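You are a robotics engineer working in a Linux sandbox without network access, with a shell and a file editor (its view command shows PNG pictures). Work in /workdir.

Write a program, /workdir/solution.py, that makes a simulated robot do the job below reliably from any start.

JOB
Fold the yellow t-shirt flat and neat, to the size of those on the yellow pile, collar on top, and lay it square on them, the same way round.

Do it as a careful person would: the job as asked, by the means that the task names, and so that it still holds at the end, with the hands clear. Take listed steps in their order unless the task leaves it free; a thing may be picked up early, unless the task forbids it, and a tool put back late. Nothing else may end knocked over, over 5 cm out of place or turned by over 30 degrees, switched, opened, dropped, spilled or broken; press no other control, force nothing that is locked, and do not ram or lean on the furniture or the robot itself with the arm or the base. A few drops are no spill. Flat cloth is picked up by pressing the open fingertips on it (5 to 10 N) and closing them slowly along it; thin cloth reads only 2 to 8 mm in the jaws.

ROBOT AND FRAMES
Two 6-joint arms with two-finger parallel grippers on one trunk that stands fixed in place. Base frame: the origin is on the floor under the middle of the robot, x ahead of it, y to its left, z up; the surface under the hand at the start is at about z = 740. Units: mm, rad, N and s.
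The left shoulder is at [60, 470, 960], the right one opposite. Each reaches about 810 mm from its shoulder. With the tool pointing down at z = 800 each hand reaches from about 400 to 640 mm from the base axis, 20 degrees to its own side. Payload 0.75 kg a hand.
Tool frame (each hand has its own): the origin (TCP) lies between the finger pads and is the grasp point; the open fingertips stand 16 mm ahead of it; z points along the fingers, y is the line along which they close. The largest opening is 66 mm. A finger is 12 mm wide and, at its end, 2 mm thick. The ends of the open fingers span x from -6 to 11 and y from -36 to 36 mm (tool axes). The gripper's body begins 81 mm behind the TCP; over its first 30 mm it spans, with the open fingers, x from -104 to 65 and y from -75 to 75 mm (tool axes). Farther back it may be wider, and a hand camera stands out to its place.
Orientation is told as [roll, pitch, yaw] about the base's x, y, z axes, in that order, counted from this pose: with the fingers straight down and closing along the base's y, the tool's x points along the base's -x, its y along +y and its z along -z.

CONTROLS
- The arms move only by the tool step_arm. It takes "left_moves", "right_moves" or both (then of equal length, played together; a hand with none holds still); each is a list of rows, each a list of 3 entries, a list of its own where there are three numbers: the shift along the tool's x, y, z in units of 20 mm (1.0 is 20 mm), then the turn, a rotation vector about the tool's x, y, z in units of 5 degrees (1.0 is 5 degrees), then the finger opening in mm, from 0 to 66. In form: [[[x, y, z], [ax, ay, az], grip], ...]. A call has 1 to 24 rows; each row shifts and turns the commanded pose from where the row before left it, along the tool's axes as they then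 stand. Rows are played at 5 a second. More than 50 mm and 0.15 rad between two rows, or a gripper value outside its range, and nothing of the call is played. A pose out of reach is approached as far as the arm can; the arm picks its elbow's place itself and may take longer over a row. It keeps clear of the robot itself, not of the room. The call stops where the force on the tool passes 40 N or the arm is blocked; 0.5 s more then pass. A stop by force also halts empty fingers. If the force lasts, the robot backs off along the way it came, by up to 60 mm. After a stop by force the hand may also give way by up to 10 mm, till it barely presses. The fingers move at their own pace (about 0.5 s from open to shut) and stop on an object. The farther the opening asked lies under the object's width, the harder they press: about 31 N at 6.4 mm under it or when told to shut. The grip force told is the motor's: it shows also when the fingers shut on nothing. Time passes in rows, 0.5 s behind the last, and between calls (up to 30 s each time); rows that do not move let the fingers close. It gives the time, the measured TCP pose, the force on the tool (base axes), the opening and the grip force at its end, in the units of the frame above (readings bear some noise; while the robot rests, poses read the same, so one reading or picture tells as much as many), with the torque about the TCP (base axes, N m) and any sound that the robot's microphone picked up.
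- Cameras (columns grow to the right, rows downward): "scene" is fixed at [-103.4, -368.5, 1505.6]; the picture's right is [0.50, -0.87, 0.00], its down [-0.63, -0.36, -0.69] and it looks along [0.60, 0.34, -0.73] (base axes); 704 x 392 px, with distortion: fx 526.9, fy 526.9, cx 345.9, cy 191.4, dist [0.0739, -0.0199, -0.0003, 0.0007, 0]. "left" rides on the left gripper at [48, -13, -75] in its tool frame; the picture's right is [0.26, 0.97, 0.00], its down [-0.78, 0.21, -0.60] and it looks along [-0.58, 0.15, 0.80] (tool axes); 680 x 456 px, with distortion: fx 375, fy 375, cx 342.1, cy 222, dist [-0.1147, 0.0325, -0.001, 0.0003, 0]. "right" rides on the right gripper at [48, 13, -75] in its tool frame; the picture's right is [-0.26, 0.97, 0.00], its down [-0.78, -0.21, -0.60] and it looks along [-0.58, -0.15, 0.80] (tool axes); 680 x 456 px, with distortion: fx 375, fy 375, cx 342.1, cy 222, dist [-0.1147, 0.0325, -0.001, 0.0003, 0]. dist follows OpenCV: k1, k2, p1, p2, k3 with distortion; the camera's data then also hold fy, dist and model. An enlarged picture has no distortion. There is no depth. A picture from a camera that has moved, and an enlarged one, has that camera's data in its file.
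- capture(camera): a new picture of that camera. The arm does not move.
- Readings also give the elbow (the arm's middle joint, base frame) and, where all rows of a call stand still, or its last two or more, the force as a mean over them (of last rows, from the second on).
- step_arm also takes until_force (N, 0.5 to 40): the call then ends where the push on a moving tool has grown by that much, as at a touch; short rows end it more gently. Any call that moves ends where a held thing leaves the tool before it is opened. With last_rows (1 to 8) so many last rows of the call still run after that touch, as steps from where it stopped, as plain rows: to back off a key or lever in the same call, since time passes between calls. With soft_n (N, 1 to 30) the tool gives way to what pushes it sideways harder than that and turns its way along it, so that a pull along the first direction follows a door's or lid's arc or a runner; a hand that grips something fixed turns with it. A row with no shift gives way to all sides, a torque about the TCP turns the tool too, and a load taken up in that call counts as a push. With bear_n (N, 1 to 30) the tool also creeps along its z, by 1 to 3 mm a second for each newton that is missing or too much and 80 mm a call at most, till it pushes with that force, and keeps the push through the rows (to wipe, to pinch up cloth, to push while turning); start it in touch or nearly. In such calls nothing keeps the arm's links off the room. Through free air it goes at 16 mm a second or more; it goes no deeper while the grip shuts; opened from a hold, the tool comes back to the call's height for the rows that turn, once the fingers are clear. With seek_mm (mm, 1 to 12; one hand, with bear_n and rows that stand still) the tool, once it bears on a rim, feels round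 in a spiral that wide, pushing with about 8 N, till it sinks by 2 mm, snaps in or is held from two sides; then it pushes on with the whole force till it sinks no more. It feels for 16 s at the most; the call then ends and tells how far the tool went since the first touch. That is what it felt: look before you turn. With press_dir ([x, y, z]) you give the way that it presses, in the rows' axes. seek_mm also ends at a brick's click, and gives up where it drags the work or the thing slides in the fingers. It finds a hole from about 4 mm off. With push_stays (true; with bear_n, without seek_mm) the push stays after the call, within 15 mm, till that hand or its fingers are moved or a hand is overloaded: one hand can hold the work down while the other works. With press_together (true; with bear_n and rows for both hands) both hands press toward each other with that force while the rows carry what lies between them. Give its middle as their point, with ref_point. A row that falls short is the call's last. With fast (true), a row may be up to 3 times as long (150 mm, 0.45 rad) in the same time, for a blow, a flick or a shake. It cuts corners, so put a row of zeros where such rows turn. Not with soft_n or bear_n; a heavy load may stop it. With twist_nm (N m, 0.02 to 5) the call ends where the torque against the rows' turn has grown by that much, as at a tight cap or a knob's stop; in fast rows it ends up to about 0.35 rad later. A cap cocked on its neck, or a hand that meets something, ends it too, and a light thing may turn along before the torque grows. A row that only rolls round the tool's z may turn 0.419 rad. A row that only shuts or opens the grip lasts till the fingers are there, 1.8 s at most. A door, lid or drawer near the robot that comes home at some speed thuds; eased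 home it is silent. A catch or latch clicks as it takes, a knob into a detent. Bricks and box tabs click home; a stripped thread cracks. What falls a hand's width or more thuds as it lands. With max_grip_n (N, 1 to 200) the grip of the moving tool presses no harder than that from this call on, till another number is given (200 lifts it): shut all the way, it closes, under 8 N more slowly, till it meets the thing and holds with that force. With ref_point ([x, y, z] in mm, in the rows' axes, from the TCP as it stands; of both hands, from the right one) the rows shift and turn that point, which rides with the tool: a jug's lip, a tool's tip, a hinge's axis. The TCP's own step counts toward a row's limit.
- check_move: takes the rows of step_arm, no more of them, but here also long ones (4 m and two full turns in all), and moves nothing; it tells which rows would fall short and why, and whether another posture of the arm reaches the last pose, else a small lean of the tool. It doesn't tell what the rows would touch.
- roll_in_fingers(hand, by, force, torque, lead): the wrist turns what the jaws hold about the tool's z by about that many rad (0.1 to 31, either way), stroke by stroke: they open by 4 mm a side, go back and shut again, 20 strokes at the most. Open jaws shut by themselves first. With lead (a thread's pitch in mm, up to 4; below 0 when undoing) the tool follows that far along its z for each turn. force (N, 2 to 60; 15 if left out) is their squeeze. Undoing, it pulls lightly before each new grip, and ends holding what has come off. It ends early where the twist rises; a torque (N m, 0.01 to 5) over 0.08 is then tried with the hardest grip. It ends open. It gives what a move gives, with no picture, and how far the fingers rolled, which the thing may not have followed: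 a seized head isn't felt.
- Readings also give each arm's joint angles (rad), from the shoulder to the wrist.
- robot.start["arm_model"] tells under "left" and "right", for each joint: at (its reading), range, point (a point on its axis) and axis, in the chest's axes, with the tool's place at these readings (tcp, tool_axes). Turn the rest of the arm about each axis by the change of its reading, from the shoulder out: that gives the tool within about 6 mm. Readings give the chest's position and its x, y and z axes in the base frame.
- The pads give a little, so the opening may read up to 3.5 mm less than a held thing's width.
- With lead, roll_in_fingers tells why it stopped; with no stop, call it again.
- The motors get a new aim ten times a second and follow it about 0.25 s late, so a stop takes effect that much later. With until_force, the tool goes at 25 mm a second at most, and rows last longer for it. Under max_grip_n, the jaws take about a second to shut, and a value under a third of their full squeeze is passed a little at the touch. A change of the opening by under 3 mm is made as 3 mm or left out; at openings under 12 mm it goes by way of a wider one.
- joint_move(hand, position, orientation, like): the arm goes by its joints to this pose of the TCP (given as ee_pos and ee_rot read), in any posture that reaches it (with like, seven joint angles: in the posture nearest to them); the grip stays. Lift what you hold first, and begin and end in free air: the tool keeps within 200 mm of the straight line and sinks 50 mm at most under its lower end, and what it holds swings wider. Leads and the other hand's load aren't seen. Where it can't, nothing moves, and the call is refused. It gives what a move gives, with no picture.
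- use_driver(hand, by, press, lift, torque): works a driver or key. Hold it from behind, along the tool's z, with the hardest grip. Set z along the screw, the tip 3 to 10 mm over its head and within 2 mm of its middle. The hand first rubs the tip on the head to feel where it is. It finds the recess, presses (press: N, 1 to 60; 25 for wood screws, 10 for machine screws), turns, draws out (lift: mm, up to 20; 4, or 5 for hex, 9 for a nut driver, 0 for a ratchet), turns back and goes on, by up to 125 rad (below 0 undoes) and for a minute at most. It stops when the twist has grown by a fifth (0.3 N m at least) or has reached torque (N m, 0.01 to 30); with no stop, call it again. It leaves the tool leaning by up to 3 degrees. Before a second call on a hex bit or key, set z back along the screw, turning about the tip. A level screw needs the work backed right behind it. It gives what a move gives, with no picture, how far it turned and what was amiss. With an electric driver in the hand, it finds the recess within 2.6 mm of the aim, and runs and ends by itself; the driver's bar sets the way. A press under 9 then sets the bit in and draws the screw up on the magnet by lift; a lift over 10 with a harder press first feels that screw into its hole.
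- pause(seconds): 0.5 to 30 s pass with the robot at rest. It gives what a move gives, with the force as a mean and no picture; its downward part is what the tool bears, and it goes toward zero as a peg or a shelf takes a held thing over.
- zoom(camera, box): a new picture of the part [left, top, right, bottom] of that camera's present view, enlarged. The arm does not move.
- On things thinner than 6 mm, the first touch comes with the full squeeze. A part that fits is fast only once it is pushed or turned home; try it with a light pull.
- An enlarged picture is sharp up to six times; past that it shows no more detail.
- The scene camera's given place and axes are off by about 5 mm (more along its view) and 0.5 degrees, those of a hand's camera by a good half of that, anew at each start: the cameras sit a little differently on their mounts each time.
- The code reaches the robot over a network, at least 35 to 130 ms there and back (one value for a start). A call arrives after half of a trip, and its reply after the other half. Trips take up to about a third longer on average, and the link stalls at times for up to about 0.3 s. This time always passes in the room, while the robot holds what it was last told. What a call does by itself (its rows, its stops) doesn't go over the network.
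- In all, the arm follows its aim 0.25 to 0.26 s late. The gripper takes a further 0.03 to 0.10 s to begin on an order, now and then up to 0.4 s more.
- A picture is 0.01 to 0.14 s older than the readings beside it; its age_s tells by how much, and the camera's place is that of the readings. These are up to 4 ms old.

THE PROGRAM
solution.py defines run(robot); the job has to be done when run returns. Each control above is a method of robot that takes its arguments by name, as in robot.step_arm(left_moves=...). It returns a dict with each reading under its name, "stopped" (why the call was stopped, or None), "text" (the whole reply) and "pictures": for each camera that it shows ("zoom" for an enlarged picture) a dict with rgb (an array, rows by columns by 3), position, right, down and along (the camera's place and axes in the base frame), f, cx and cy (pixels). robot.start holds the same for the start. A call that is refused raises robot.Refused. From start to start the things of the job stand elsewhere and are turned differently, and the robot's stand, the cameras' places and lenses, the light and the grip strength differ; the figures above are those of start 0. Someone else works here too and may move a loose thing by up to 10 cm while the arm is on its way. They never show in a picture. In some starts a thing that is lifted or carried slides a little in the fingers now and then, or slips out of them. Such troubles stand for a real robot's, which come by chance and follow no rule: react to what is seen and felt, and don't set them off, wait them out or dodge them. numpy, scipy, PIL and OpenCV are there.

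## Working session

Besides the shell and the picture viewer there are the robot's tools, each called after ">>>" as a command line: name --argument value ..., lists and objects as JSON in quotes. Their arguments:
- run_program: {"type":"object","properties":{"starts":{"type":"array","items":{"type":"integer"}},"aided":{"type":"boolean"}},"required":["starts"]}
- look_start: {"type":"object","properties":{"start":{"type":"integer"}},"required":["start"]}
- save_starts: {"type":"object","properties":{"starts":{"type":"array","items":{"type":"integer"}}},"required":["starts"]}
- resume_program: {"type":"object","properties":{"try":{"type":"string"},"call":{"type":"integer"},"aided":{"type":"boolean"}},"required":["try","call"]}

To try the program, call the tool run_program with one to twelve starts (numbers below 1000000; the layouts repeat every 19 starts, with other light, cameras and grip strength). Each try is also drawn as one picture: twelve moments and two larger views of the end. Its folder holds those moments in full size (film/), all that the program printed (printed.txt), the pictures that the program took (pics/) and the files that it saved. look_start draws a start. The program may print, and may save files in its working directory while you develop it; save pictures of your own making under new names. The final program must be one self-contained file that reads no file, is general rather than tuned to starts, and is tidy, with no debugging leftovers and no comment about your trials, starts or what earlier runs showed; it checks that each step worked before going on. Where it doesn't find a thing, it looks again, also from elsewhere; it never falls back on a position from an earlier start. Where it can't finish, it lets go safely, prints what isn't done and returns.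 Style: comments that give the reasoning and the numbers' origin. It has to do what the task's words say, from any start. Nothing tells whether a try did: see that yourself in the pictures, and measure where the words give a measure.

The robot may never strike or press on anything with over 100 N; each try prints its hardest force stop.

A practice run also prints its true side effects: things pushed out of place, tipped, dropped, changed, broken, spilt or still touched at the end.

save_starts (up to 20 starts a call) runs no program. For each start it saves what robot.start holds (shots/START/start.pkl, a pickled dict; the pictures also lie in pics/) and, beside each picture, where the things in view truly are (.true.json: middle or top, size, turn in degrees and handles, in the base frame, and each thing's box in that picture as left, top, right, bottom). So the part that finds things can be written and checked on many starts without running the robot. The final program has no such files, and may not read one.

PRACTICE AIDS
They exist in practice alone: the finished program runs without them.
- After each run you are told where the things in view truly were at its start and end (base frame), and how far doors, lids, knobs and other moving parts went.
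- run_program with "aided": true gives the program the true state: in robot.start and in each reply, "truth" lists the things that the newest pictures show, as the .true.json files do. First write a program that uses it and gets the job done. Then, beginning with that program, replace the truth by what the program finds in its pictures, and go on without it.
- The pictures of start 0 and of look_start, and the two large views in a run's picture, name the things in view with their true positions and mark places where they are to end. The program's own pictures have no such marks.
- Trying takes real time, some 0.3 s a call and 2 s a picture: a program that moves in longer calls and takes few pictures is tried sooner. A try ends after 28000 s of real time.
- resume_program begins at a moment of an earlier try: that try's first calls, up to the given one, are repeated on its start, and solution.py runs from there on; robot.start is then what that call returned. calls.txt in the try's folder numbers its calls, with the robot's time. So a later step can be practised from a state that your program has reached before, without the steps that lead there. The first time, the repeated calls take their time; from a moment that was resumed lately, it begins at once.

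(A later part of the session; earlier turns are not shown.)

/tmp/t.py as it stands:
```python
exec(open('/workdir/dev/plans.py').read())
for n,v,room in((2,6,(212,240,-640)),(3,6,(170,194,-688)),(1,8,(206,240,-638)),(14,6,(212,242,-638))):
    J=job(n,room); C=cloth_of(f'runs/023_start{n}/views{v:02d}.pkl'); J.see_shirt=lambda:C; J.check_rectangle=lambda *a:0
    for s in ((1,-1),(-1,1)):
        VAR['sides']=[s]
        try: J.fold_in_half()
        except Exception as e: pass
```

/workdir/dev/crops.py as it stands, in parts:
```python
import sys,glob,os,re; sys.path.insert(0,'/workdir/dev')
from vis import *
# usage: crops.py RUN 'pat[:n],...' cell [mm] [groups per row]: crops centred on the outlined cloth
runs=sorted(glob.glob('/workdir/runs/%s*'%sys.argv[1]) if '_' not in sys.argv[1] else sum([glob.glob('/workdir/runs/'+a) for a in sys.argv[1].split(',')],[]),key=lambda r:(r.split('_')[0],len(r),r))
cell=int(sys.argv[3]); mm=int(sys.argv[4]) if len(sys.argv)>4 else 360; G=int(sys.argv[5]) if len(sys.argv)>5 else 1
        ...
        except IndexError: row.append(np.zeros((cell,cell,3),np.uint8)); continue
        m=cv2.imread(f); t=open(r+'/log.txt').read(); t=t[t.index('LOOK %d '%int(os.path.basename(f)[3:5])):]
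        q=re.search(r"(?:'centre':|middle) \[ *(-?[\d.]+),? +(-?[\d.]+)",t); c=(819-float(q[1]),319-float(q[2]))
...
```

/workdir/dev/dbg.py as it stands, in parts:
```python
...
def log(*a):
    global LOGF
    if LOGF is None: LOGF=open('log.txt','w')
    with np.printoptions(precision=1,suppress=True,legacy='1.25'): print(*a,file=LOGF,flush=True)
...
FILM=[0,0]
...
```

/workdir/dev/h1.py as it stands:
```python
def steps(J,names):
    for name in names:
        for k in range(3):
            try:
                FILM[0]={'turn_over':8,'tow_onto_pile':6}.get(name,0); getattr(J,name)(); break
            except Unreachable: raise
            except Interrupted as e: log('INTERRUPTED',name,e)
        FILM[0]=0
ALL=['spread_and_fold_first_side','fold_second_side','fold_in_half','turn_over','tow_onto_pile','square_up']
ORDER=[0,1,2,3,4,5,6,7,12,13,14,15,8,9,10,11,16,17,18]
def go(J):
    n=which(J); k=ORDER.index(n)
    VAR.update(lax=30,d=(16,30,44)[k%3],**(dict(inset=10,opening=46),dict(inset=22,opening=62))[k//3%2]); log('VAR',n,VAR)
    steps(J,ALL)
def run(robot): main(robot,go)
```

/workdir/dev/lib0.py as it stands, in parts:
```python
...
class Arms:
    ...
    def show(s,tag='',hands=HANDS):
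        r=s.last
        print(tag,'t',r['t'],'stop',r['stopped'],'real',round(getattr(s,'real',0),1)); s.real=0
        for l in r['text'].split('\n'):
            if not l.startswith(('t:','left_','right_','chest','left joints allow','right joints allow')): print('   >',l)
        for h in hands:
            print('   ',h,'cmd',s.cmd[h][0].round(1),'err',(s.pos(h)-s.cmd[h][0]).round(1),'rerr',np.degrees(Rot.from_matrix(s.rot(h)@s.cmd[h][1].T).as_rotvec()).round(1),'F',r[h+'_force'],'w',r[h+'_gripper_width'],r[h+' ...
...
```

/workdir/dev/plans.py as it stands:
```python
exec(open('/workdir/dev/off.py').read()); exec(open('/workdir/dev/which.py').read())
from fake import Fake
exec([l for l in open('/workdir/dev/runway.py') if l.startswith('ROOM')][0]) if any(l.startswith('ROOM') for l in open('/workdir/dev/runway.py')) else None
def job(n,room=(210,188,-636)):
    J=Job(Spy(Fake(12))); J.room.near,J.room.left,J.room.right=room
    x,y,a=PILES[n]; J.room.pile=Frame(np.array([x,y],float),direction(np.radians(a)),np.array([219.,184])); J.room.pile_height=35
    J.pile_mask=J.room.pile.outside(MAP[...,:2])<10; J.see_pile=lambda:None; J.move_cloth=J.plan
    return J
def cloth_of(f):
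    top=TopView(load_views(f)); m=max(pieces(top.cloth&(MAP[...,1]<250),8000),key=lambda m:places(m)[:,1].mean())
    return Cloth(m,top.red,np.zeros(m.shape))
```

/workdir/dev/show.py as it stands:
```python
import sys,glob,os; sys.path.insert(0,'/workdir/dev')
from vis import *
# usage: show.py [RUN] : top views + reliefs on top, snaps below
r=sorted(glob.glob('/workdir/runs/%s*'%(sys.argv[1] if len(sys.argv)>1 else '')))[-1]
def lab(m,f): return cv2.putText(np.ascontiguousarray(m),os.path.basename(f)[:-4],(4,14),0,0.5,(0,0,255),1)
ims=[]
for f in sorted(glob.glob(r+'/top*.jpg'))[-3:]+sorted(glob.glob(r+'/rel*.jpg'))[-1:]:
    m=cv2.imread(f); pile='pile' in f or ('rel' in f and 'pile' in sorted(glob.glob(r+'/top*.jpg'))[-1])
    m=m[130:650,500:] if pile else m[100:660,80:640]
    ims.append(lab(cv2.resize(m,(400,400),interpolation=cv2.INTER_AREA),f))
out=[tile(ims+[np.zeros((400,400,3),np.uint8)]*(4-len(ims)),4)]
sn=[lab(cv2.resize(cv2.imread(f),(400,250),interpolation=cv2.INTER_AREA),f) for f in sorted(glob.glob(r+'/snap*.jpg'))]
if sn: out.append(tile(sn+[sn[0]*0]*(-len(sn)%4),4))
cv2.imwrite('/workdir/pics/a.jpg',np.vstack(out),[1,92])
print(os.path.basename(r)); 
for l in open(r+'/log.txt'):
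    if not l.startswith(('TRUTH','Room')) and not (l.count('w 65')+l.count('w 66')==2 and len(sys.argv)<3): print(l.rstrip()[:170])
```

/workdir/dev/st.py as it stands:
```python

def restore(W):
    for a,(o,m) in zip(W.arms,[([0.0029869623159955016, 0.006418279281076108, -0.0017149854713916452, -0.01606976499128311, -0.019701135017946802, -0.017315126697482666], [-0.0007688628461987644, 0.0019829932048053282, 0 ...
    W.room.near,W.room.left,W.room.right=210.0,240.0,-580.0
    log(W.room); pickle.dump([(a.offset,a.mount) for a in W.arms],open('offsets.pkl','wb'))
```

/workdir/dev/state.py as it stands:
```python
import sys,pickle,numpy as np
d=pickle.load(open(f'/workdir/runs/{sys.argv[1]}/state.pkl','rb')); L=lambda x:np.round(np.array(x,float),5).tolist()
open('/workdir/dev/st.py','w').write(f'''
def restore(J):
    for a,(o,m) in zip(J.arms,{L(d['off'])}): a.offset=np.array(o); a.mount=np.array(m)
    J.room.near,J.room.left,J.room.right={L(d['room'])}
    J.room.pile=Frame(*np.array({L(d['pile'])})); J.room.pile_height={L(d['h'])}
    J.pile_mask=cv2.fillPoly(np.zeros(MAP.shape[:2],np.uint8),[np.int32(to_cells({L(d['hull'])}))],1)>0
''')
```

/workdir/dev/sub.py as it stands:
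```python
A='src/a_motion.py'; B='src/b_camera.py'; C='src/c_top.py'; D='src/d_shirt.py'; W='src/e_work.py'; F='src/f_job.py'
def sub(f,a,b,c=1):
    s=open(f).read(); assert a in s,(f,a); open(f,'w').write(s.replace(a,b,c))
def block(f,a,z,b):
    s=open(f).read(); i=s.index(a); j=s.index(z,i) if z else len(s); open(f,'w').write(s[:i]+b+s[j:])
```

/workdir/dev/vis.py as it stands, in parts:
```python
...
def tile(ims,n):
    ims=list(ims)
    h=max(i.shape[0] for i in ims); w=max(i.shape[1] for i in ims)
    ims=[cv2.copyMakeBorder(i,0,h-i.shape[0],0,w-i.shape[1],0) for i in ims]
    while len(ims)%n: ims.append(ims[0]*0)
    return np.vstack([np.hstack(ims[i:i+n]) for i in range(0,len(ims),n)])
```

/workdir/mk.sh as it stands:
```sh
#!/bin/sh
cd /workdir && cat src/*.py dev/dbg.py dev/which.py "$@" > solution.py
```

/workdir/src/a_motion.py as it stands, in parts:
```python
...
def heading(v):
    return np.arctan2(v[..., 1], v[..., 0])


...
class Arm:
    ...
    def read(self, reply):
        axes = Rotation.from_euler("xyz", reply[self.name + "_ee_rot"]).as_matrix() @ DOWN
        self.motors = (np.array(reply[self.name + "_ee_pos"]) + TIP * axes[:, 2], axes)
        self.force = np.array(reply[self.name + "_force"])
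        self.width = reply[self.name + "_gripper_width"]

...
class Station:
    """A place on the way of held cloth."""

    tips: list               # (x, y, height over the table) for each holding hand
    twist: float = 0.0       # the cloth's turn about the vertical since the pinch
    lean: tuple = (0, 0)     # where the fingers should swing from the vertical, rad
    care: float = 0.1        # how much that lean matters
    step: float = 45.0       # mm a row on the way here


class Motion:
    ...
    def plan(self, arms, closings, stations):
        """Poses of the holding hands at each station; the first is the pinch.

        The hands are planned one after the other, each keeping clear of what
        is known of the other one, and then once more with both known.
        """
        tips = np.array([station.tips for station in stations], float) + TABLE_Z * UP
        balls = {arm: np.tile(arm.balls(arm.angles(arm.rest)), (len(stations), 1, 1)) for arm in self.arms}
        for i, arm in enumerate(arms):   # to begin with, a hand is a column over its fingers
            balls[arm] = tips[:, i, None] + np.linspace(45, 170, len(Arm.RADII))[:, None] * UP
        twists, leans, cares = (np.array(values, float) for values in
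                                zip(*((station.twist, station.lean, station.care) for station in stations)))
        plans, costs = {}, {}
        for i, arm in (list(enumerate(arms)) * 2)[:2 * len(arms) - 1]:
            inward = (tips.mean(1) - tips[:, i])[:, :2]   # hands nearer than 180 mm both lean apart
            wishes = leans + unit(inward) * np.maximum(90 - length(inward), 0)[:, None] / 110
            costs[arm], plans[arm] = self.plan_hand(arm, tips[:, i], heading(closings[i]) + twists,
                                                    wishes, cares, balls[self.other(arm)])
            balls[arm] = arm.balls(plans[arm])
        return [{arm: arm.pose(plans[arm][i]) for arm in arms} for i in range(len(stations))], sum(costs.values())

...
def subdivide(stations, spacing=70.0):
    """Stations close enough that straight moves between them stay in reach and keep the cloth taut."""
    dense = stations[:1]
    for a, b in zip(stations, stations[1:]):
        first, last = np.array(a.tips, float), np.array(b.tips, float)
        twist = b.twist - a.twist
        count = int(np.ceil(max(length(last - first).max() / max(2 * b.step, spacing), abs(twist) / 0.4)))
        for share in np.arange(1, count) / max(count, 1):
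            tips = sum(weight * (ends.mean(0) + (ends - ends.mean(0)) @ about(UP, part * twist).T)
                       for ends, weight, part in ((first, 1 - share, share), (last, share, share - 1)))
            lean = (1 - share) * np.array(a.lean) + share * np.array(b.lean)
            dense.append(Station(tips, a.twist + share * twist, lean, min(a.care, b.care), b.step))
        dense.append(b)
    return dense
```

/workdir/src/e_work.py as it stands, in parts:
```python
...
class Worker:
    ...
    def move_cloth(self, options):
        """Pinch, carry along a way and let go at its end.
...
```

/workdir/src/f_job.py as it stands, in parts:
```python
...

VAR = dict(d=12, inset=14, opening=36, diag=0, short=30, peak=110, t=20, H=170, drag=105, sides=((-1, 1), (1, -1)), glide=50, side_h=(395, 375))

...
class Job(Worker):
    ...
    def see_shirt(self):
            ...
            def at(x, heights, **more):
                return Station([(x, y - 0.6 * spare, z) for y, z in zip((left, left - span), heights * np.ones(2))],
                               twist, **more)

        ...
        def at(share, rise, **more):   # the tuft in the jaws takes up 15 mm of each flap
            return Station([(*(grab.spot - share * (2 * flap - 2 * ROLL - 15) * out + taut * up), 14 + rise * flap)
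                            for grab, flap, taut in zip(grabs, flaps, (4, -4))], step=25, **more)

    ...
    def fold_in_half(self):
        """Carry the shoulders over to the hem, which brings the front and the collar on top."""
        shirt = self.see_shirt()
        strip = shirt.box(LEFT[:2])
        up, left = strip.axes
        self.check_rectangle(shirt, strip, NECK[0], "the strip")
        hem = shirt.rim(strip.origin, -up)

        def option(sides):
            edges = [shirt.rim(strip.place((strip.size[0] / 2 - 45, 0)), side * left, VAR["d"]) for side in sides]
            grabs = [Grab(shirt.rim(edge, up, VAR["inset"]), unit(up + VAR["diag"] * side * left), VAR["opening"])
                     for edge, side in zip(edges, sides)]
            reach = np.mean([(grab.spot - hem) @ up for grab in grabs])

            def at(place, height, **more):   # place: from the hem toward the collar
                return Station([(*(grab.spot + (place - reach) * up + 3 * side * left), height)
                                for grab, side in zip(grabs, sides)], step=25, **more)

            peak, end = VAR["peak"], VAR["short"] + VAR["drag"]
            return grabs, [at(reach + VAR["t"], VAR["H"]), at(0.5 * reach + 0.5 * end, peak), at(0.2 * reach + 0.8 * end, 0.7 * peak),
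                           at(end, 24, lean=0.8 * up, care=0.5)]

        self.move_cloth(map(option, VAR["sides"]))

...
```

View /workdir/pics/a.jpg

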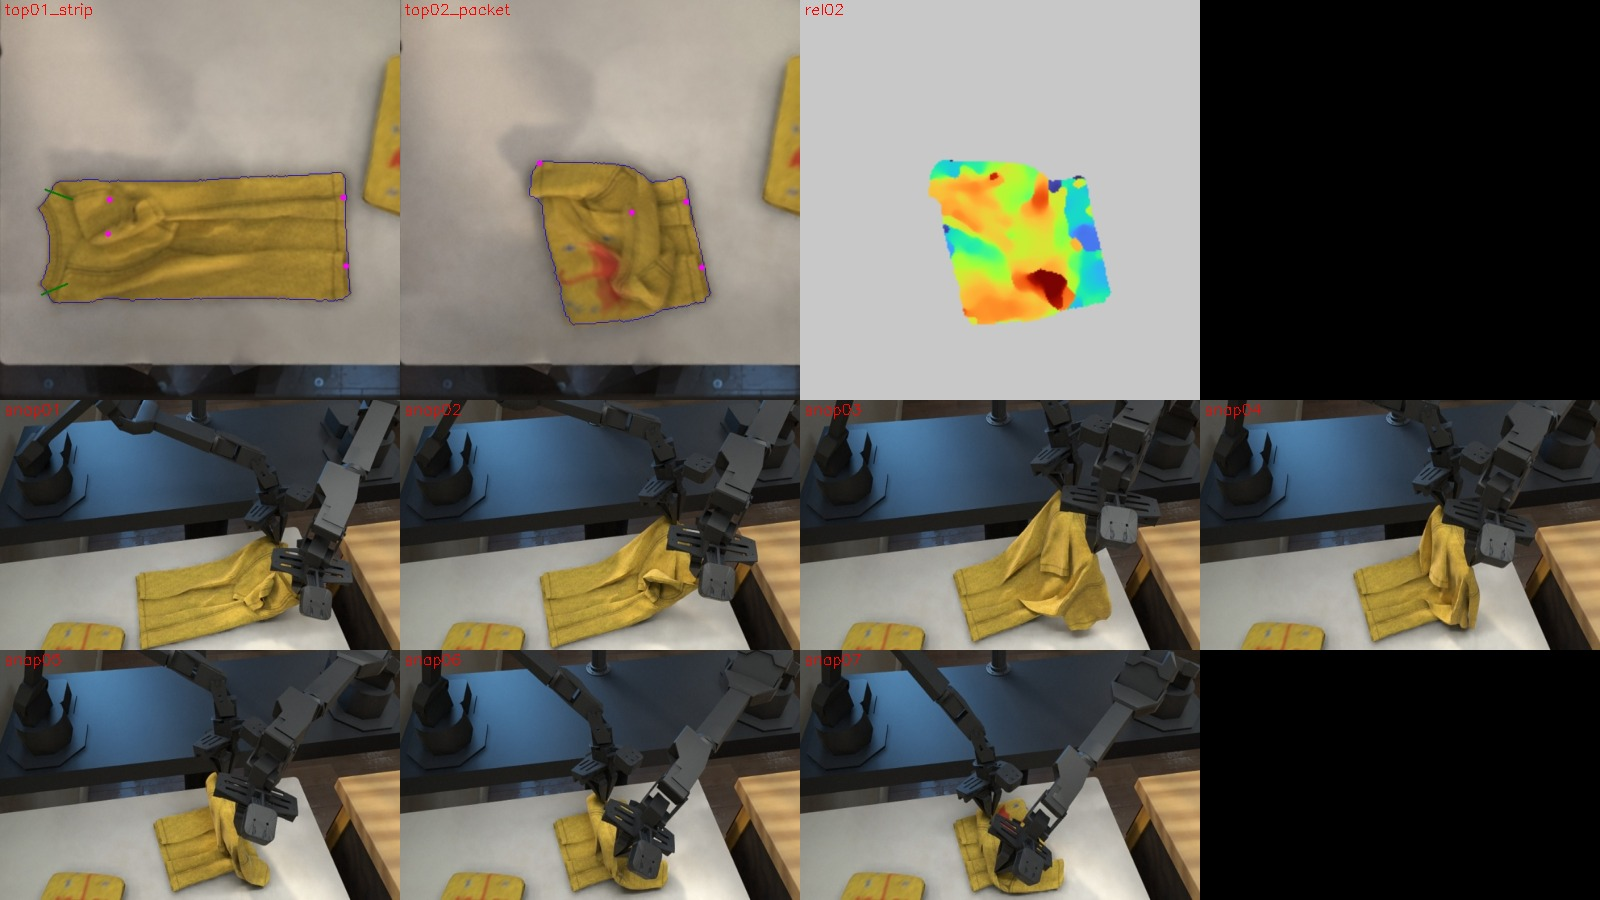

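```bash
cd /workdir && sed -i 's/d=12, inset=14, opening=36, diag=0/d=14, inset=16, opening=40, diag=50/' src/f_job.py && python3 /tmp/t.py; python3 dev/state.py 023_start2; cat > /tmp/r.py <<'E'
def go(J):
    FILM[0]=4; J.fold_in_half(); FILM[0]=0
    def take(): J.see_shirt()
    take()
E
./mk.sh dev/st.py dev/h1.py /tmp/r.py; grep -n "" runs/023_start2/calls.txt | sed -n 124,137p | cut -c1-120
```

```text
  unreachable the right hand cannot follow the cloth's way [[297.0, -107.0, 24.0], [429.0, -103.0, 24.0]]
  plan cost 3.27 cpu 1.7 [('l', 'off', -15.0, 'z0', array([0., 0.]), 'z1', array([ 0. , -0.5])), ('r', 'off', -30.0, 'z0', array([0.3, 0.6]), 'z1', array([0.3, 0.2]))] to [[429, -103, 24], [297, -107, 24]]
MOVE [('l', array([426., 176.]), 1.0), ('r', array([300., 172.]), 179.0)]
  unreachable the right hand cannot follow the cloth's way [[293.0, -104.0, 24.0], [435.0, -114.0, 24.0]]
  unreachable the right hand cannot follow the cloth's way [[435.0, -114.0, 24.0], [293.0, -104.0, 24.0]]
  unreachable the right hand cannot follow the cloth's way [[296.0, -84.0, 24.0], [450.0, -102.0, 24.0]]
  plan cost 2.48 cpu 2.1 [('l', 'off', -0.0, 'z0', array([-0.,  0.]), 'z1', array([ 0.2, -0.5])), ('r', 'off', -15.0, 'z0', array([0.2, 0.6]), 'z1', array([0.3, 0.3]))] to [[450, -102, 24], [296, -84, 24]]
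MOVE [('l', array([452.1, 165.9]), 0.0), ('r', array([304.5, 184.1]), 178.0)]
  unreachable the right hand cannot follow the cloth's way [[295.0, -93.0, 24.0], [449.0, -105.0, 24.0]]
  plan cost 2.53 cpu 1.6 [('l', 'off', -0.0, 'z0', array([ 0., -0.]), 'z1', array([ 0.2, -0.5])), ('r', 'off', -0.0, 'z0', array([0. , 0.6]), 'z1', array([0.2, 0.2]))] to [[449, -105, 24], [295, -93, 24]]
MOVE [('l', array([446., 166.]), 1.0), ('r', array([298., 178.]), 179.0)]
124:124 165.9 s step_arm
125:125 166.9 s step_arm
126:126 170.5 s step_arm
127:127 172.5 s step_arm
128:128 174.7 s step_arm
129:129 174.8 s capture
130:130 174.9 s capture
131:131 176.3 s step_arm
132:132 176.4 s capture
133:133 176.5 s capture
134:134 176.7 s capture
```

>>> resume_program --try "023_start2" --call 128 --aided true

```text
start 2: the program ran to its end; ended at 210 s after 36 calls; force stops 0; side effects: none; picture: runs/025_start2/film.png
truly, at the start (base frame, mm): yellow t-shirt middle [464.0, -106.0, 762.0], its own corners (two of the hem, then the upper outer ends) [[418.0, -136.0, 743.0], [467.0, -100.0, 742.0], [505.0, -163.0, 741.0], [404.0, 2.0, 742.0]], the middle of its top edge [505.0, -65.0, 742.0], 22% lying open; folded yellow t-shirt middle [388.0, -379.0, 771.0], turned -84.0 degrees
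truly, at the end (base frame, mm): yellow t-shirt middle [364.0, -82.0, 757.0], its own corners (two of the hem, then the upper outer ends) [[390.0, -165.0, 757.0], [368.0, -160.0, 750.0], [422.0, -123.0, 756.0], [332.0, -78.0, 748.0]], the middle of its top edge [365.0, -99.0, 775.0], 20% lying open; folded yellow t-shirt middle [388.0, -379.0, 771.0], turned -84.0 degrees; folded yellow t-shirt middle [390.0, -384.0, 750.0], turned -86.0 degrees
truly, parts that move: fourth bench drawer slides from 0 (shut) to 360 (open) mm: 0 at the start, 0 to 0 on the way, 0 at the end
```

```bash
cd /workdir && python3 dev/show.py | cut -c1-150
```

```text
025_start2
LOOK 1 in_hal area 0.48 print 0.00 H [ 6.7  9.4 12.9 17.7 25. ] call 7 middle [361.7 -26.6]
  RECT the strip [362. -24.] 90.0 [436. 160.] bulges [2. 2. 2.] fill 0.95
  plan cost 3.27 cpu 1.5 [('l', 'off', -15.0, 'z0', array([ 0., -0.]), 'z1', array([ 0. , -0.5])), ('r', 'off', -30.0, 'z0', array([0.3, 0.6]), 'z1', 
MOVE [('l', array([426., 176.]), 1.0), ('r', array([300., 172.]), 179.0)]
  #8 rows 13 t 183.7 real 19 | l at [427 174 826] err [ 1 -2  6] F [ 1 -1  2] w 40.0 | r at [298 165 817] err [-2 -7 -3] F [-3 -9  2] w 40.0
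  #9 rows 2 t 184.6 real 21 | l at [428 173 771] err [ 2 -3  6] F [ 1 -1  2] w 40.0 | r at [299 167 763] err [-1 -5 -2] F [-2 -8  3] w 40.0
  #11 rows 3 t 186.1 real 35 | l at [426 175 744] err [ 2 -4 10] F [ 0  1 10] w 40.3 | r at [303 176 749] err [ 2 -1  6] F [-3 -9  8] w 40.0
  #12 rows 8 t 188.3 real 53 | l at [425 172 744] err [ 2 -7  7] F [-4  3 10] w 5.0 | r at [309 176 749] err [ 8 -1  4] F [ 0 -4  6] w 6.5
  #13 rows 2 t 189.8 real 68 | l at [420 175 745] err [ -6  -1 -10] F [ 1 -2 -4] w 2.9 | r at [307 170 749] err [ 7 -2 -6] F [4 9 1] w 3.6
  #14 rows 4 t 191.2 real 83 | l at [419 180 810] err [ -9  -4 -14] F [ 0 -1 -5] w 2.9 | r at [307 169 797] err [  9 -12 -26] F [ 3  2 -4] w 3.2
  #16 rows 4 t 192.6 real 100 | l at [422 187 880] err [ -7  -6 -13] F [-2 -1 -4] w 2.9 | r at [308 180 866] err [ 11 -10 -26] F [ 2  2 -5] w 3.2
  #18 rows 4 t 194.1 real 116 | l at [424 139 890] err [-5 -4  0] F [-10   6  -2] w 2.9 | r at [310 133 872] err [ 13  -6 -18] F [ 5 13 -2] w 3.2
  #20 rows 4 t 195.8 real 134 | l at [421  66 866] err [-8 -6  3] F [-9  8  0] w 2.9 | r at [305  62 849] err [  8  -6 -14] F [ 4  9 -2] w 3.2
  #22 rows 4 t 197.3 real 152 | l at [418 -11 834] err [-11  -6   1] F [-10  10  -1] w 2.9 | r at [302 -14 824] err [  6  -4 -10] F [ 4  8 -3] w 3.2
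  #24 rows 4 t 198.8 real 169 | l at [419 -83 793] err [-10  -8   3] F [-6  4  2] w 2.9 | r at [302 -83 784] err [ 5 -4 -7] F [ 5  7 -3] w 3.2
  #26 rows 2 t 200.0 real 184 | l at [ 420 -111  768] err [-8 -8  4] F [-4  4  3] w 2.9 | r at [ 302 -109  764] err [ 5 -2  0] F [ 3  4 -1] w 3.2
  #28 rows 7 t 202.1 real 205 | l at [423 -86 853] err [ -4  -1 -21] F [ 1 -1 -4] w 29.9 | r at [ 286 -121  865] err [  0  -7 -11] F [ 1  1 -4] w 30.2
LOOK 2 take area 0.21 print 0.56 H [21.5 26.8 33.6 40.  48.9] call 36 middle [365.6 -76.2]
```

View /workdir/pics/a.jpg

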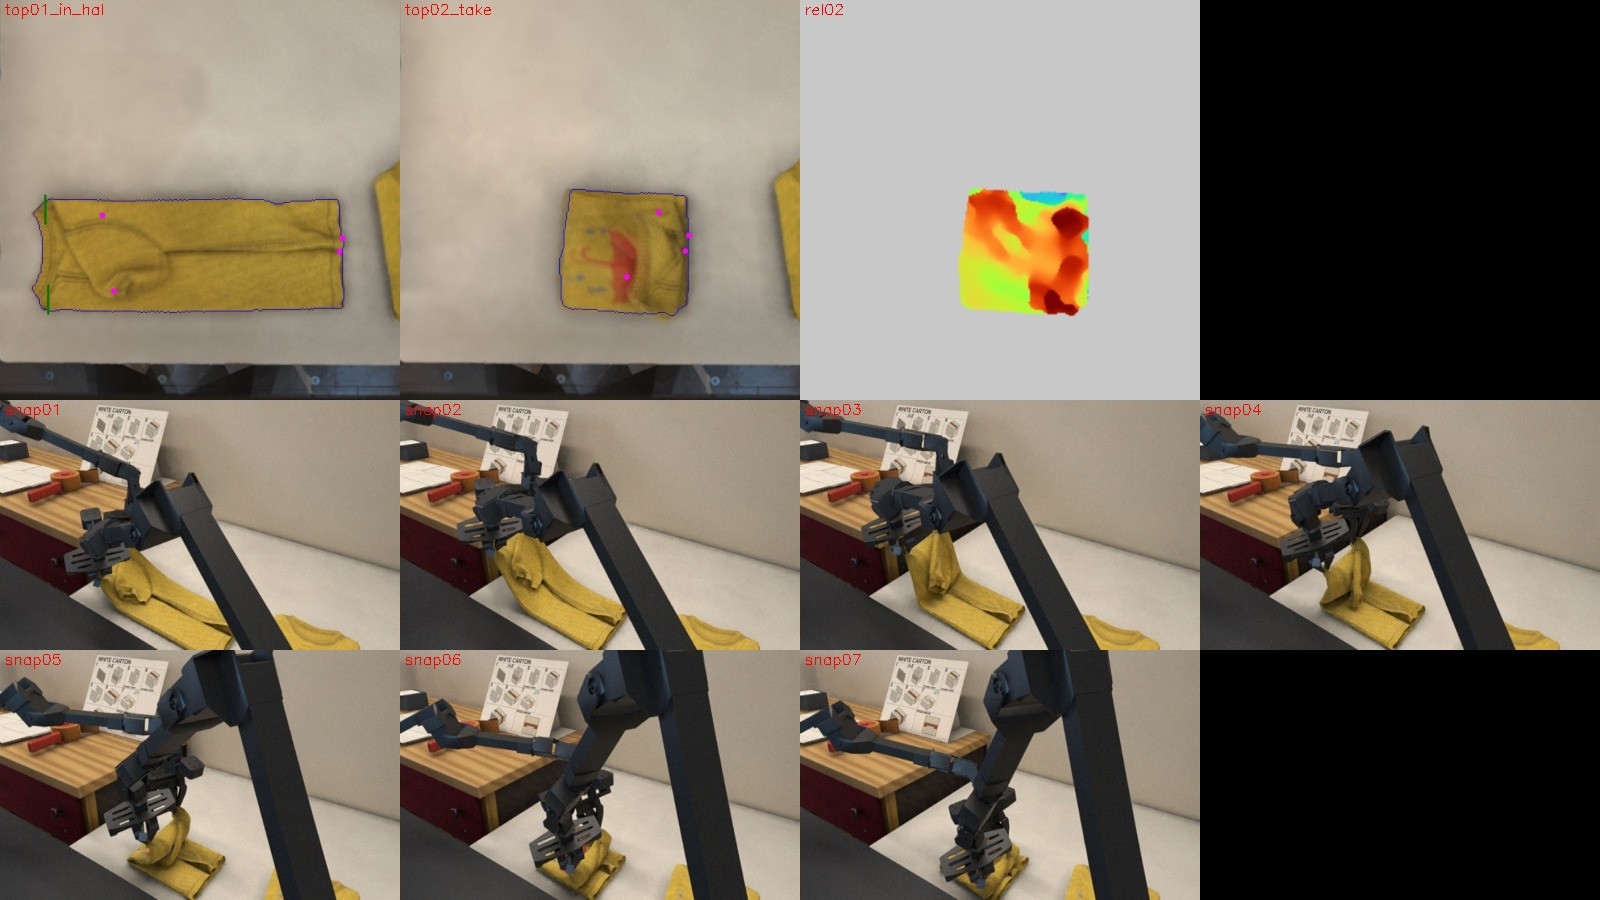

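```bash
cd /workdir && cat > dev/show.py <<'E'
import sys,glob,os,re; sys.path.insert(0,'/workdir/dev')
from vis import *
# usage: show.py [RUN] [snap crop l,t,r,b]: last top view + relief enlarged, snaps below
r=sorted(glob.glob('/workdir/runs/%s*'%(sys.argv[1] if len(sys.argv)>1 else '')))[-1]
box=list(map(int,sys.argv[2].split(','))) if len(sys.argv)>2 else None
def lab(m,f): return cv2.putText(np.ascontiguousarray(m),os.path.basename(f)[:-4],(4,14),0,0.5,(0,0,255),1)
ims=[]; T=open(r+'/log.txt').read()
for f in sorted(glob.glob(r+'/top*.jpg'))[-2:]+sorted(glob.glob(r+'/rel*.jpg'))[-1:]:
    t=T[T.index('LOOK %d '%int(os.path.basename(f)[3:5])):]
    q=re.search(r"middle \[ *(-?[\d.]+),? +(-?[\d.]+)",t); mm=340 if float(re.search(r'area ([\d.]+)',t)[1])<0.42 else 560
    ims.append(lab(cv2.resize(cv2.getRectSubPix(cv2.imread(f),(mm,mm),(319-float(q[2]),819-float(q[1]))),(480,480),interpolation=cv2.INTER_CUBIC),f))
out=[tile(ims+[ims[0]*0]*(3-len(ims)),3)]
sn=[cv2.imread(f) for f in sorted(glob.glob(r+'/snap*.jpg'))]
sn=[m[box[1]:box[3],box[0]:box[2]] for m in sn] if box else sn
sn=[lab(cv2.resize(m,(360,360*m.shape[0]//m.shape[1]),interpolation=cv2.INTER_AREA),'%d....'%i) for i,m in enumerate(sn)]
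if sn: out.append(tile(sn+[sn[0]*0]*(-len(sn)%4),4))
cv2.imwrite('/workdir/pics/a.jpg',np.vstack(out),[1,92])
print(os.path.basename(r)); 
for l in open(r+'/log.txt'):
    if not l.startswith(('TRUTH','Room','  #')) or ' rows 2 ' in l: print(l.rstrip()[:170])
E
python3 dev/show.py 025 110,150,450,392 >/dev/null
```

```text
(no output)
```

View /workdir/pics/a.jpg

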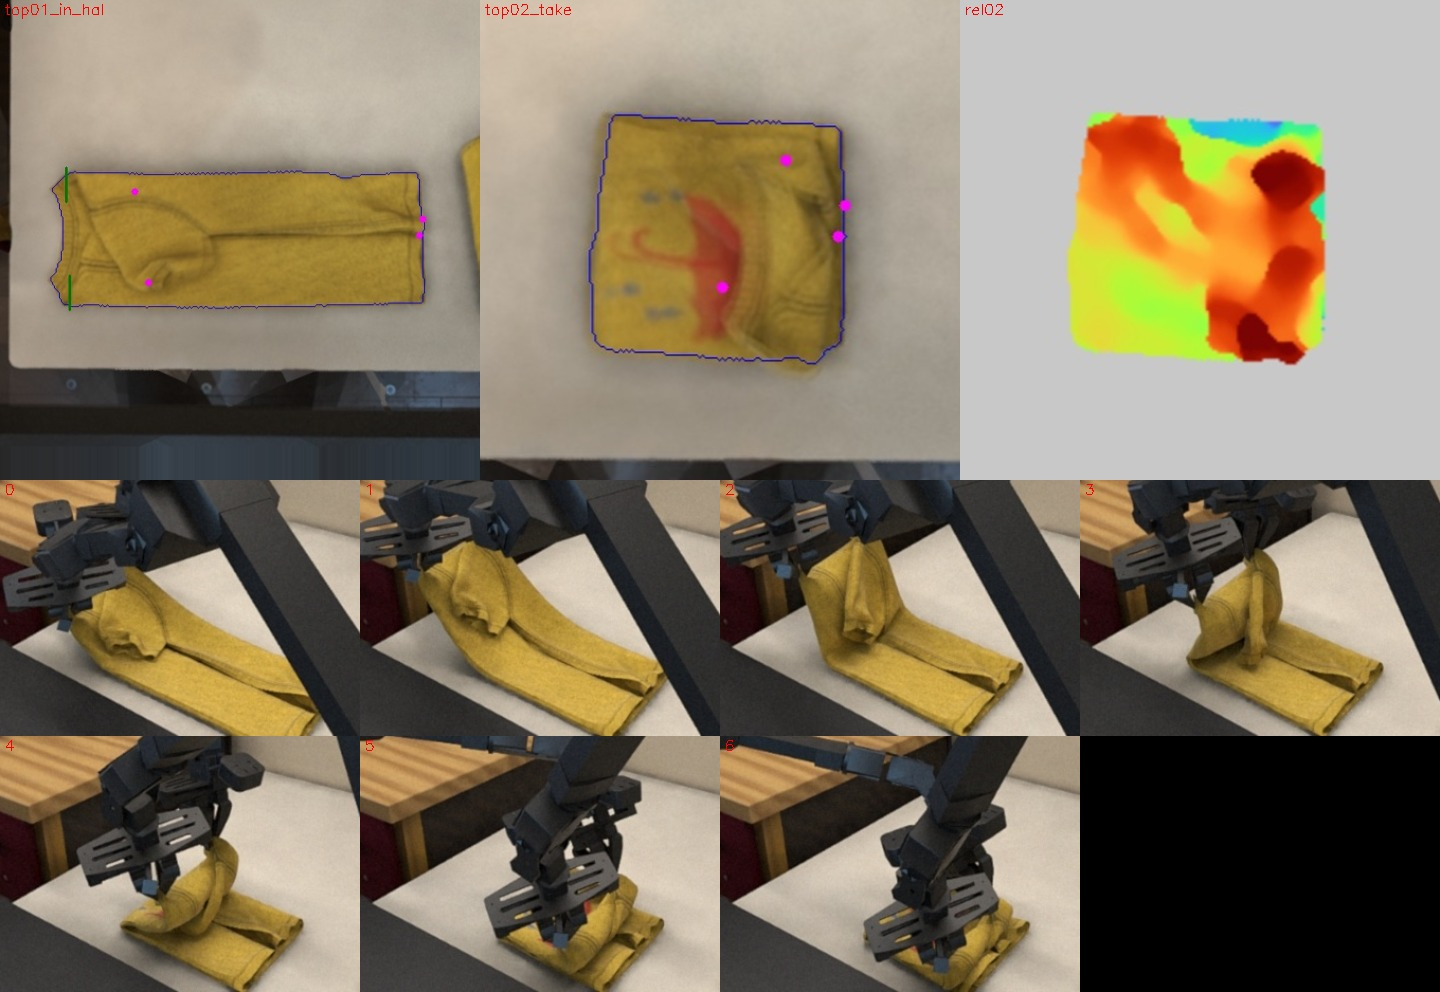

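```bash
cd /workdir && python3 - <<'E'
exec(open('dev/sub.py').read())
# per-hand twist and lean
sub(A,'''        twists, leans, cares = (np.array(values, float) for values in
                                zip(*((station.twist, station.lean, station.care) for station in stations)))
''','''        twists = np.array([(station.twist + np.multiply(station.wring, (1, -1))) for station in stations])
        leans, cares = np.array([station.lean for station in stations]), np.array([station.care for station in stations])
''')
sub(A,'heading(closings[i]) + twists,','heading(closings[i]) + twists[:, i],')
sub(A,'''    step: float = 45.0       # mm a row on the way here
''','''    step: float = 45.0       # mm a row on the way here
    wring: float = 0.0       # the left hand's own yaw, and the right one's the other way
''')
sub(A,'min(a.care, b.care), b.step))','min(a.care, b.care), b.step,\n                                 a.wring + share * (b.wring - a.wring)))')
block(F,'            return grabs, [at(reach + VAR','        self.move_cloth(map(option, VAR','''            w = -sides[0] * VAR["wring"]
            return grabs, [at(reach + VAR["t"], VAR["H"], wring=0.4 * w), at(0.5 * reach + 0.5 * end, peak, wring=0.6 * w),
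                           at(0.15 * reach + 0.85 * end, 0.6 * peak, wring=0.9 * w), at(end, 24, lean=0.8 * up, care=0.5, wring=w)]

''')
E
cat > /tmp/r.py <<'E'
def go(J):
    VAR.update(d=16,inset=14,opening=40,diag=1,H=225,t=15,drag=125,short=20,peak=170,wring=1.0,sides=[(-1,1)])
    FILM[0]=4; J.fold_in_half(); FILM[0]=0
    def take(): J.see_shirt()
    take()
E
cat > /tmp/t.py <<'E'
exec(open('/workdir/dev/plans.py').read()); exec(open('/tmp/r.py').read())
for n,v,room in((2,6,(212,240,-640)),):
    J=job(n,room); C=cloth_of(f'runs/023_start{n}/views{v:02d}.pkl'); J.see_shirt=lambda:C; J.check_rectangle=lambda *a:0
    go(J)
E
python3 /tmp/t.py && ./mk.sh dev/st.py dev/h1.py /tmp/r.py
```

```text
  plan cost 2.57 cpu 1.5 [('l', 'off', -0.0, 'z0', array([-0.1,  0.1]), 'z1', array([ 0.1, -0.5])), ('r', 'off', 15.0, 'z0', array([0.3, 0.6]), 'z1', array([0.3, 0.2]))] to [[427, -94, 24], [299, -96, 24]]
MOVE [('l', array([424., 178.]), 45.0), ('r', array([302., 176.]), 135.0)]
```

>>> resume_program --try "023_start2" --call 128 --aided true

```text
start 2: the program ran to its end; ended at 212 s after 38 calls; force stops 0; side effects: none; picture: runs/026_start2/film.png
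truly, at the start (base frame, mm): yellow t-shirt middle [464.0, -106.0, 762.0], its own corners (two of the hem, then the upper outer ends) [[418.0, -136.0, 743.0], [467.0, -100.0, 742.0], [505.0, -163.0, 741.0], [404.0, 2.0, 742.0]], the middle of its top edge [505.0, -65.0, 742.0], 22% lying open; folded yellow t-shirt middle [388.0, -379.0, 771.0], turned -84.0 degrees
truly, at the end (base frame, mm): yellow t-shirt middle [363.0, -33.0, 754.0], its own corners (two of the hem, then the upper outer ends) [[373.0, -99.0, 749.0], [366.0, -101.0, 747.0], [406.0, -72.0, 759.0], [403.0, 9.0, 750.0]], the middle of its top edge [364.0, -165.0, 742.0], 28% lying open; folded yellow t-shirt middle [388.0, -379.0, 771.0], turned -84.0 degrees; folded yellow t-shirt middle [390.0, -384.0, 750.0], turned -86.0 degrees
truly, parts that move: fourth bench drawer slides from 0 (shut) to 360 (open) mm: 0 at the start, 0 to 0 on the way, 0 at the end
```

```bash
cd /workdir && python3 dev/show.py "" 110,130,450,392
```

```text
026_start2
LOOK 1 in_hal area 0.48 print 0.00 H [ 6.6  9.5 12.8 17.6 24.7] call 7 middle [361.6 -26.6]
  RECT the strip [362. -24.] 90.0 [436. 160.] bulges [2. 2. 2.] fill 0.95
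  plan cost 2.56 cpu 1.7 [('l', 'off', -0.0, 'z0', array([-0.1,  0.1]), 'z1', array([ 0.1, -0.5])), ('r', 'off', 15.0, 'z0', array([0.3, 0.6]), 'z1', array([0.3, 0.2]))] 
MOVE [('l', array([424., 178.]), 45.0), ('r', array([302., 174.]), 135.0)]
  #9 rows 2 t 185.5 real 20 | l at [427 175 772] err [ 3 -3  7] F [ 2 -2  1] w 40.0 | r at [301 169 763] err [-1 -5 -2] F [-3 -8  4] w 40.0
  #14 rows 2 t 191.5 real 73 | l at [418 175 748] err [-6 -3 -6] F [-3  2 -3] w 2.2 | r at [309 170 749] err [ 7 -4 -6] F [2 3 2] w 3.2
LOOK 2 take area 0.30 print 0.67 H [ 3.7 17.7 23.1 29.2 47.8] call 38 middle [357.7 -49.5]
```

View /workdir/pics/a.jpg

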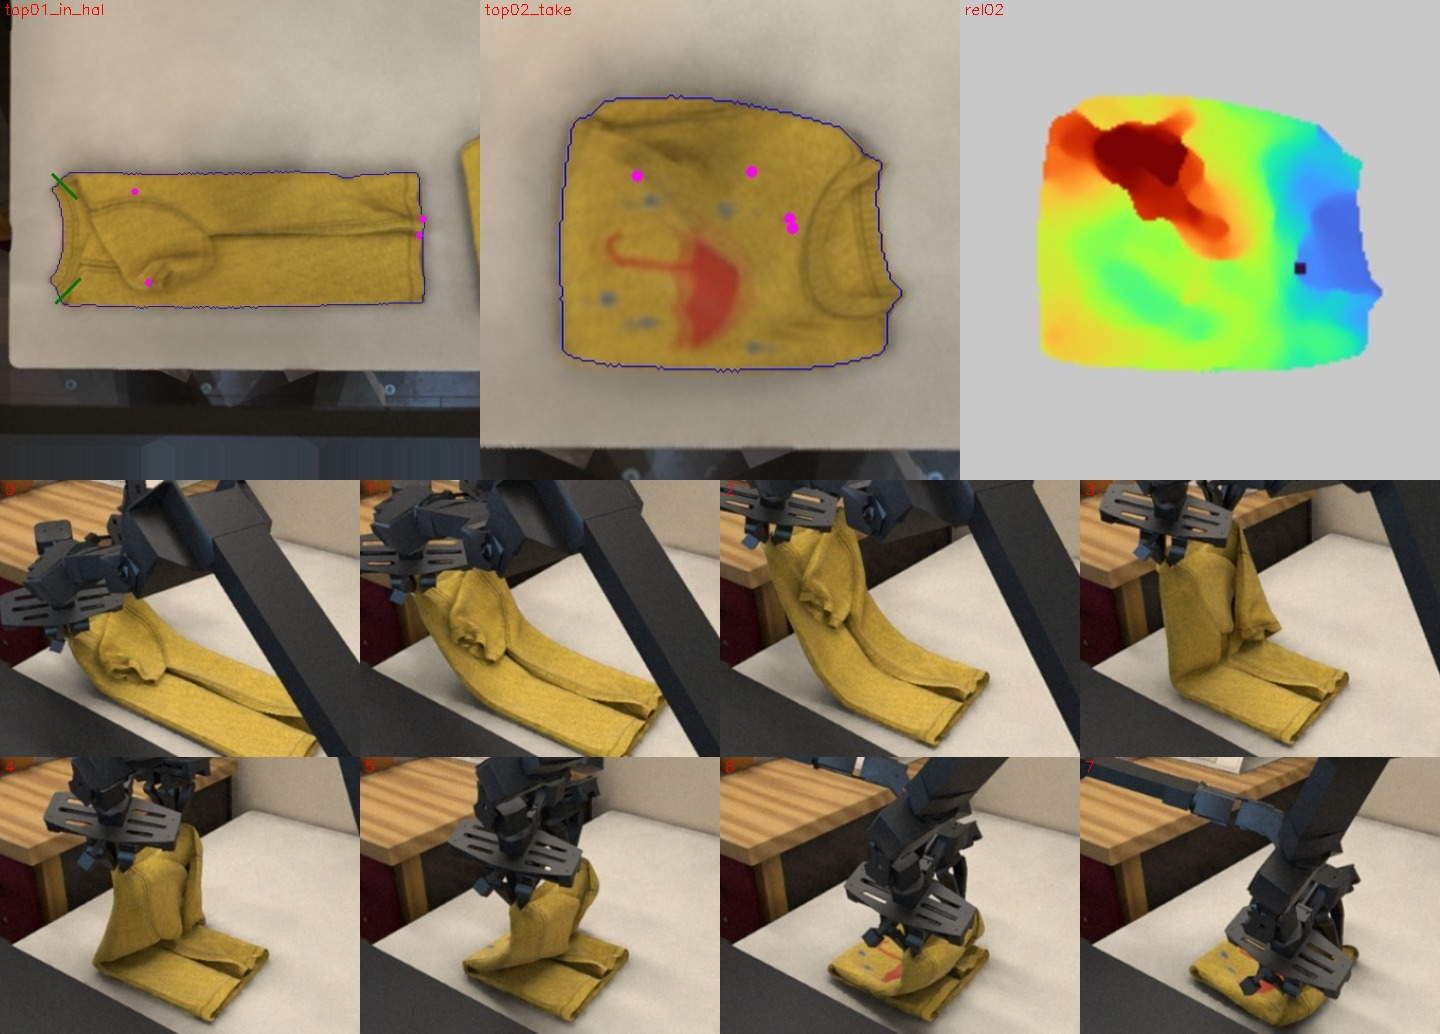

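```bash
cd /workdir && sed -i 's/VAR.update.*/VAR.update(d=16,inset=16,opening=44,diag=1,H=80,t=20,drag=30,short=60,peak=75,wring=1.0,sides=[(-1,1)])/' /tmp/r.py && sed -i 's/0.6 \* peak, wring/0.4 * peak + 25, wring/' src/f_job.py && python3 /tmp/t.py && ./mk.sh dev/st.py dev/h1.py /tmp/r.py
```

```text
  plan cost 2.76 cpu 1.0 [('l', 'off', -0.0, 'z0', array([-0.1,  0.1]), 'z1', array([ 0.3, -0.6])), ('r', 'off', 15.0, 'z0', array([0.3, 0.6]), 'z1', array([0.5, 0. ]))] to [[427, -149, 24], [299, -151, 24]]
MOVE [('l', array([424., 176.]), 45.0), ('r', array([302., 174.]), 135.0)]
```

>>> resume_program --try "023_start2" --call 128 --aided true

```text
start 2: the program ran to its end; ended at 207 s after 33 calls; force stops 0; side effects: none; picture: runs/027_start2/film.png
truly, at the start (base frame, mm): yellow t-shirt middle [464.0, -106.0, 762.0], its own corners (two of the hem, then the upper outer ends) [[418.0, -136.0, 743.0], [467.0, -100.0, 742.0], [505.0, -163.0, 741.0], [404.0, 2.0, 742.0]], the middle of its top edge [505.0, -65.0, 742.0], 22% lying open; folded yellow t-shirt middle [388.0, -379.0, 771.0], turned -84.0 degrees
truly, at the end (base frame, mm): yellow t-shirt middle [356.0, -121.0, 755.0], its own corners (two of the hem, then the upper outer ends) [[389.0, -216.0, 758.0], [369.0, -214.0, 748.0], [413.0, -157.0, 754.0], [310.0, -133.0, 748.0]], the middle of its top edge [356.0, -136.0, 775.0], 22% lying open; folded yellow t-shirt middle [388.0, -379.0, 771.0], turned -84.0 degrees; folded yellow t-shirt middle [390.0, -384.0, 750.0], turned -86.0 degrees
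```

```bash
cd /workdir && python3 dev/show.py "" 110,130,450,392
```

```text
027_start2
LOOK 1 in_hal area 0.48 print 0.00 H [ 6.7  9.5 12.9 17.7 24.3] call 7 middle [361.6 -26.6]
  RECT the strip [362. -24.] 90.0 [436. 160.] bulges [2. 2. 2.] fill 0.95
  plan cost 2.76 cpu 1.0 [('l', 'off', 0.0, 'z0', array([-0.1,  0.1]), 'z1', array([ 0.3, -0.6])), ('r', 'off', 15.0, 'z0', array([0.3, 0.6]), 'z1', array([0.5, 0. ]))] t
MOVE [('l', array([424., 176.]), 45.0), ('r', array([302., 174.]), 135.0)]
  #9 rows 2 t 184.4 real 22 | l at [427 172 771] err [ 3 -4  6] F [ 1 -1  2] w 43.9 | r at [302 169 762] err [ 0 -5 -2] F [-2 -8  3] w 43.9
  #13 rows 2 t 189.1 real 71 | l at [416 172 747] err [-8 -4 -8] F [-2  1 -3] w 2.5 | r at [311 171 749] err [ 9 -3 -6] F [ 4 10  0] w 3.2
  #24 rows 2 t 197.4 real 190 | l at [ 412 -156  764] err [-15  -8   0] F [-10  12   4] w 2.2 | r at [ 308 -152  766] err [ 9 -1  2] F [4 4 2] w 3.2
LOOK 2 take area 0.24 print 0.83 H [11.1 24.8 28.4 36.1 57.6] call 33 middle [ 358.3 -121.3]
```

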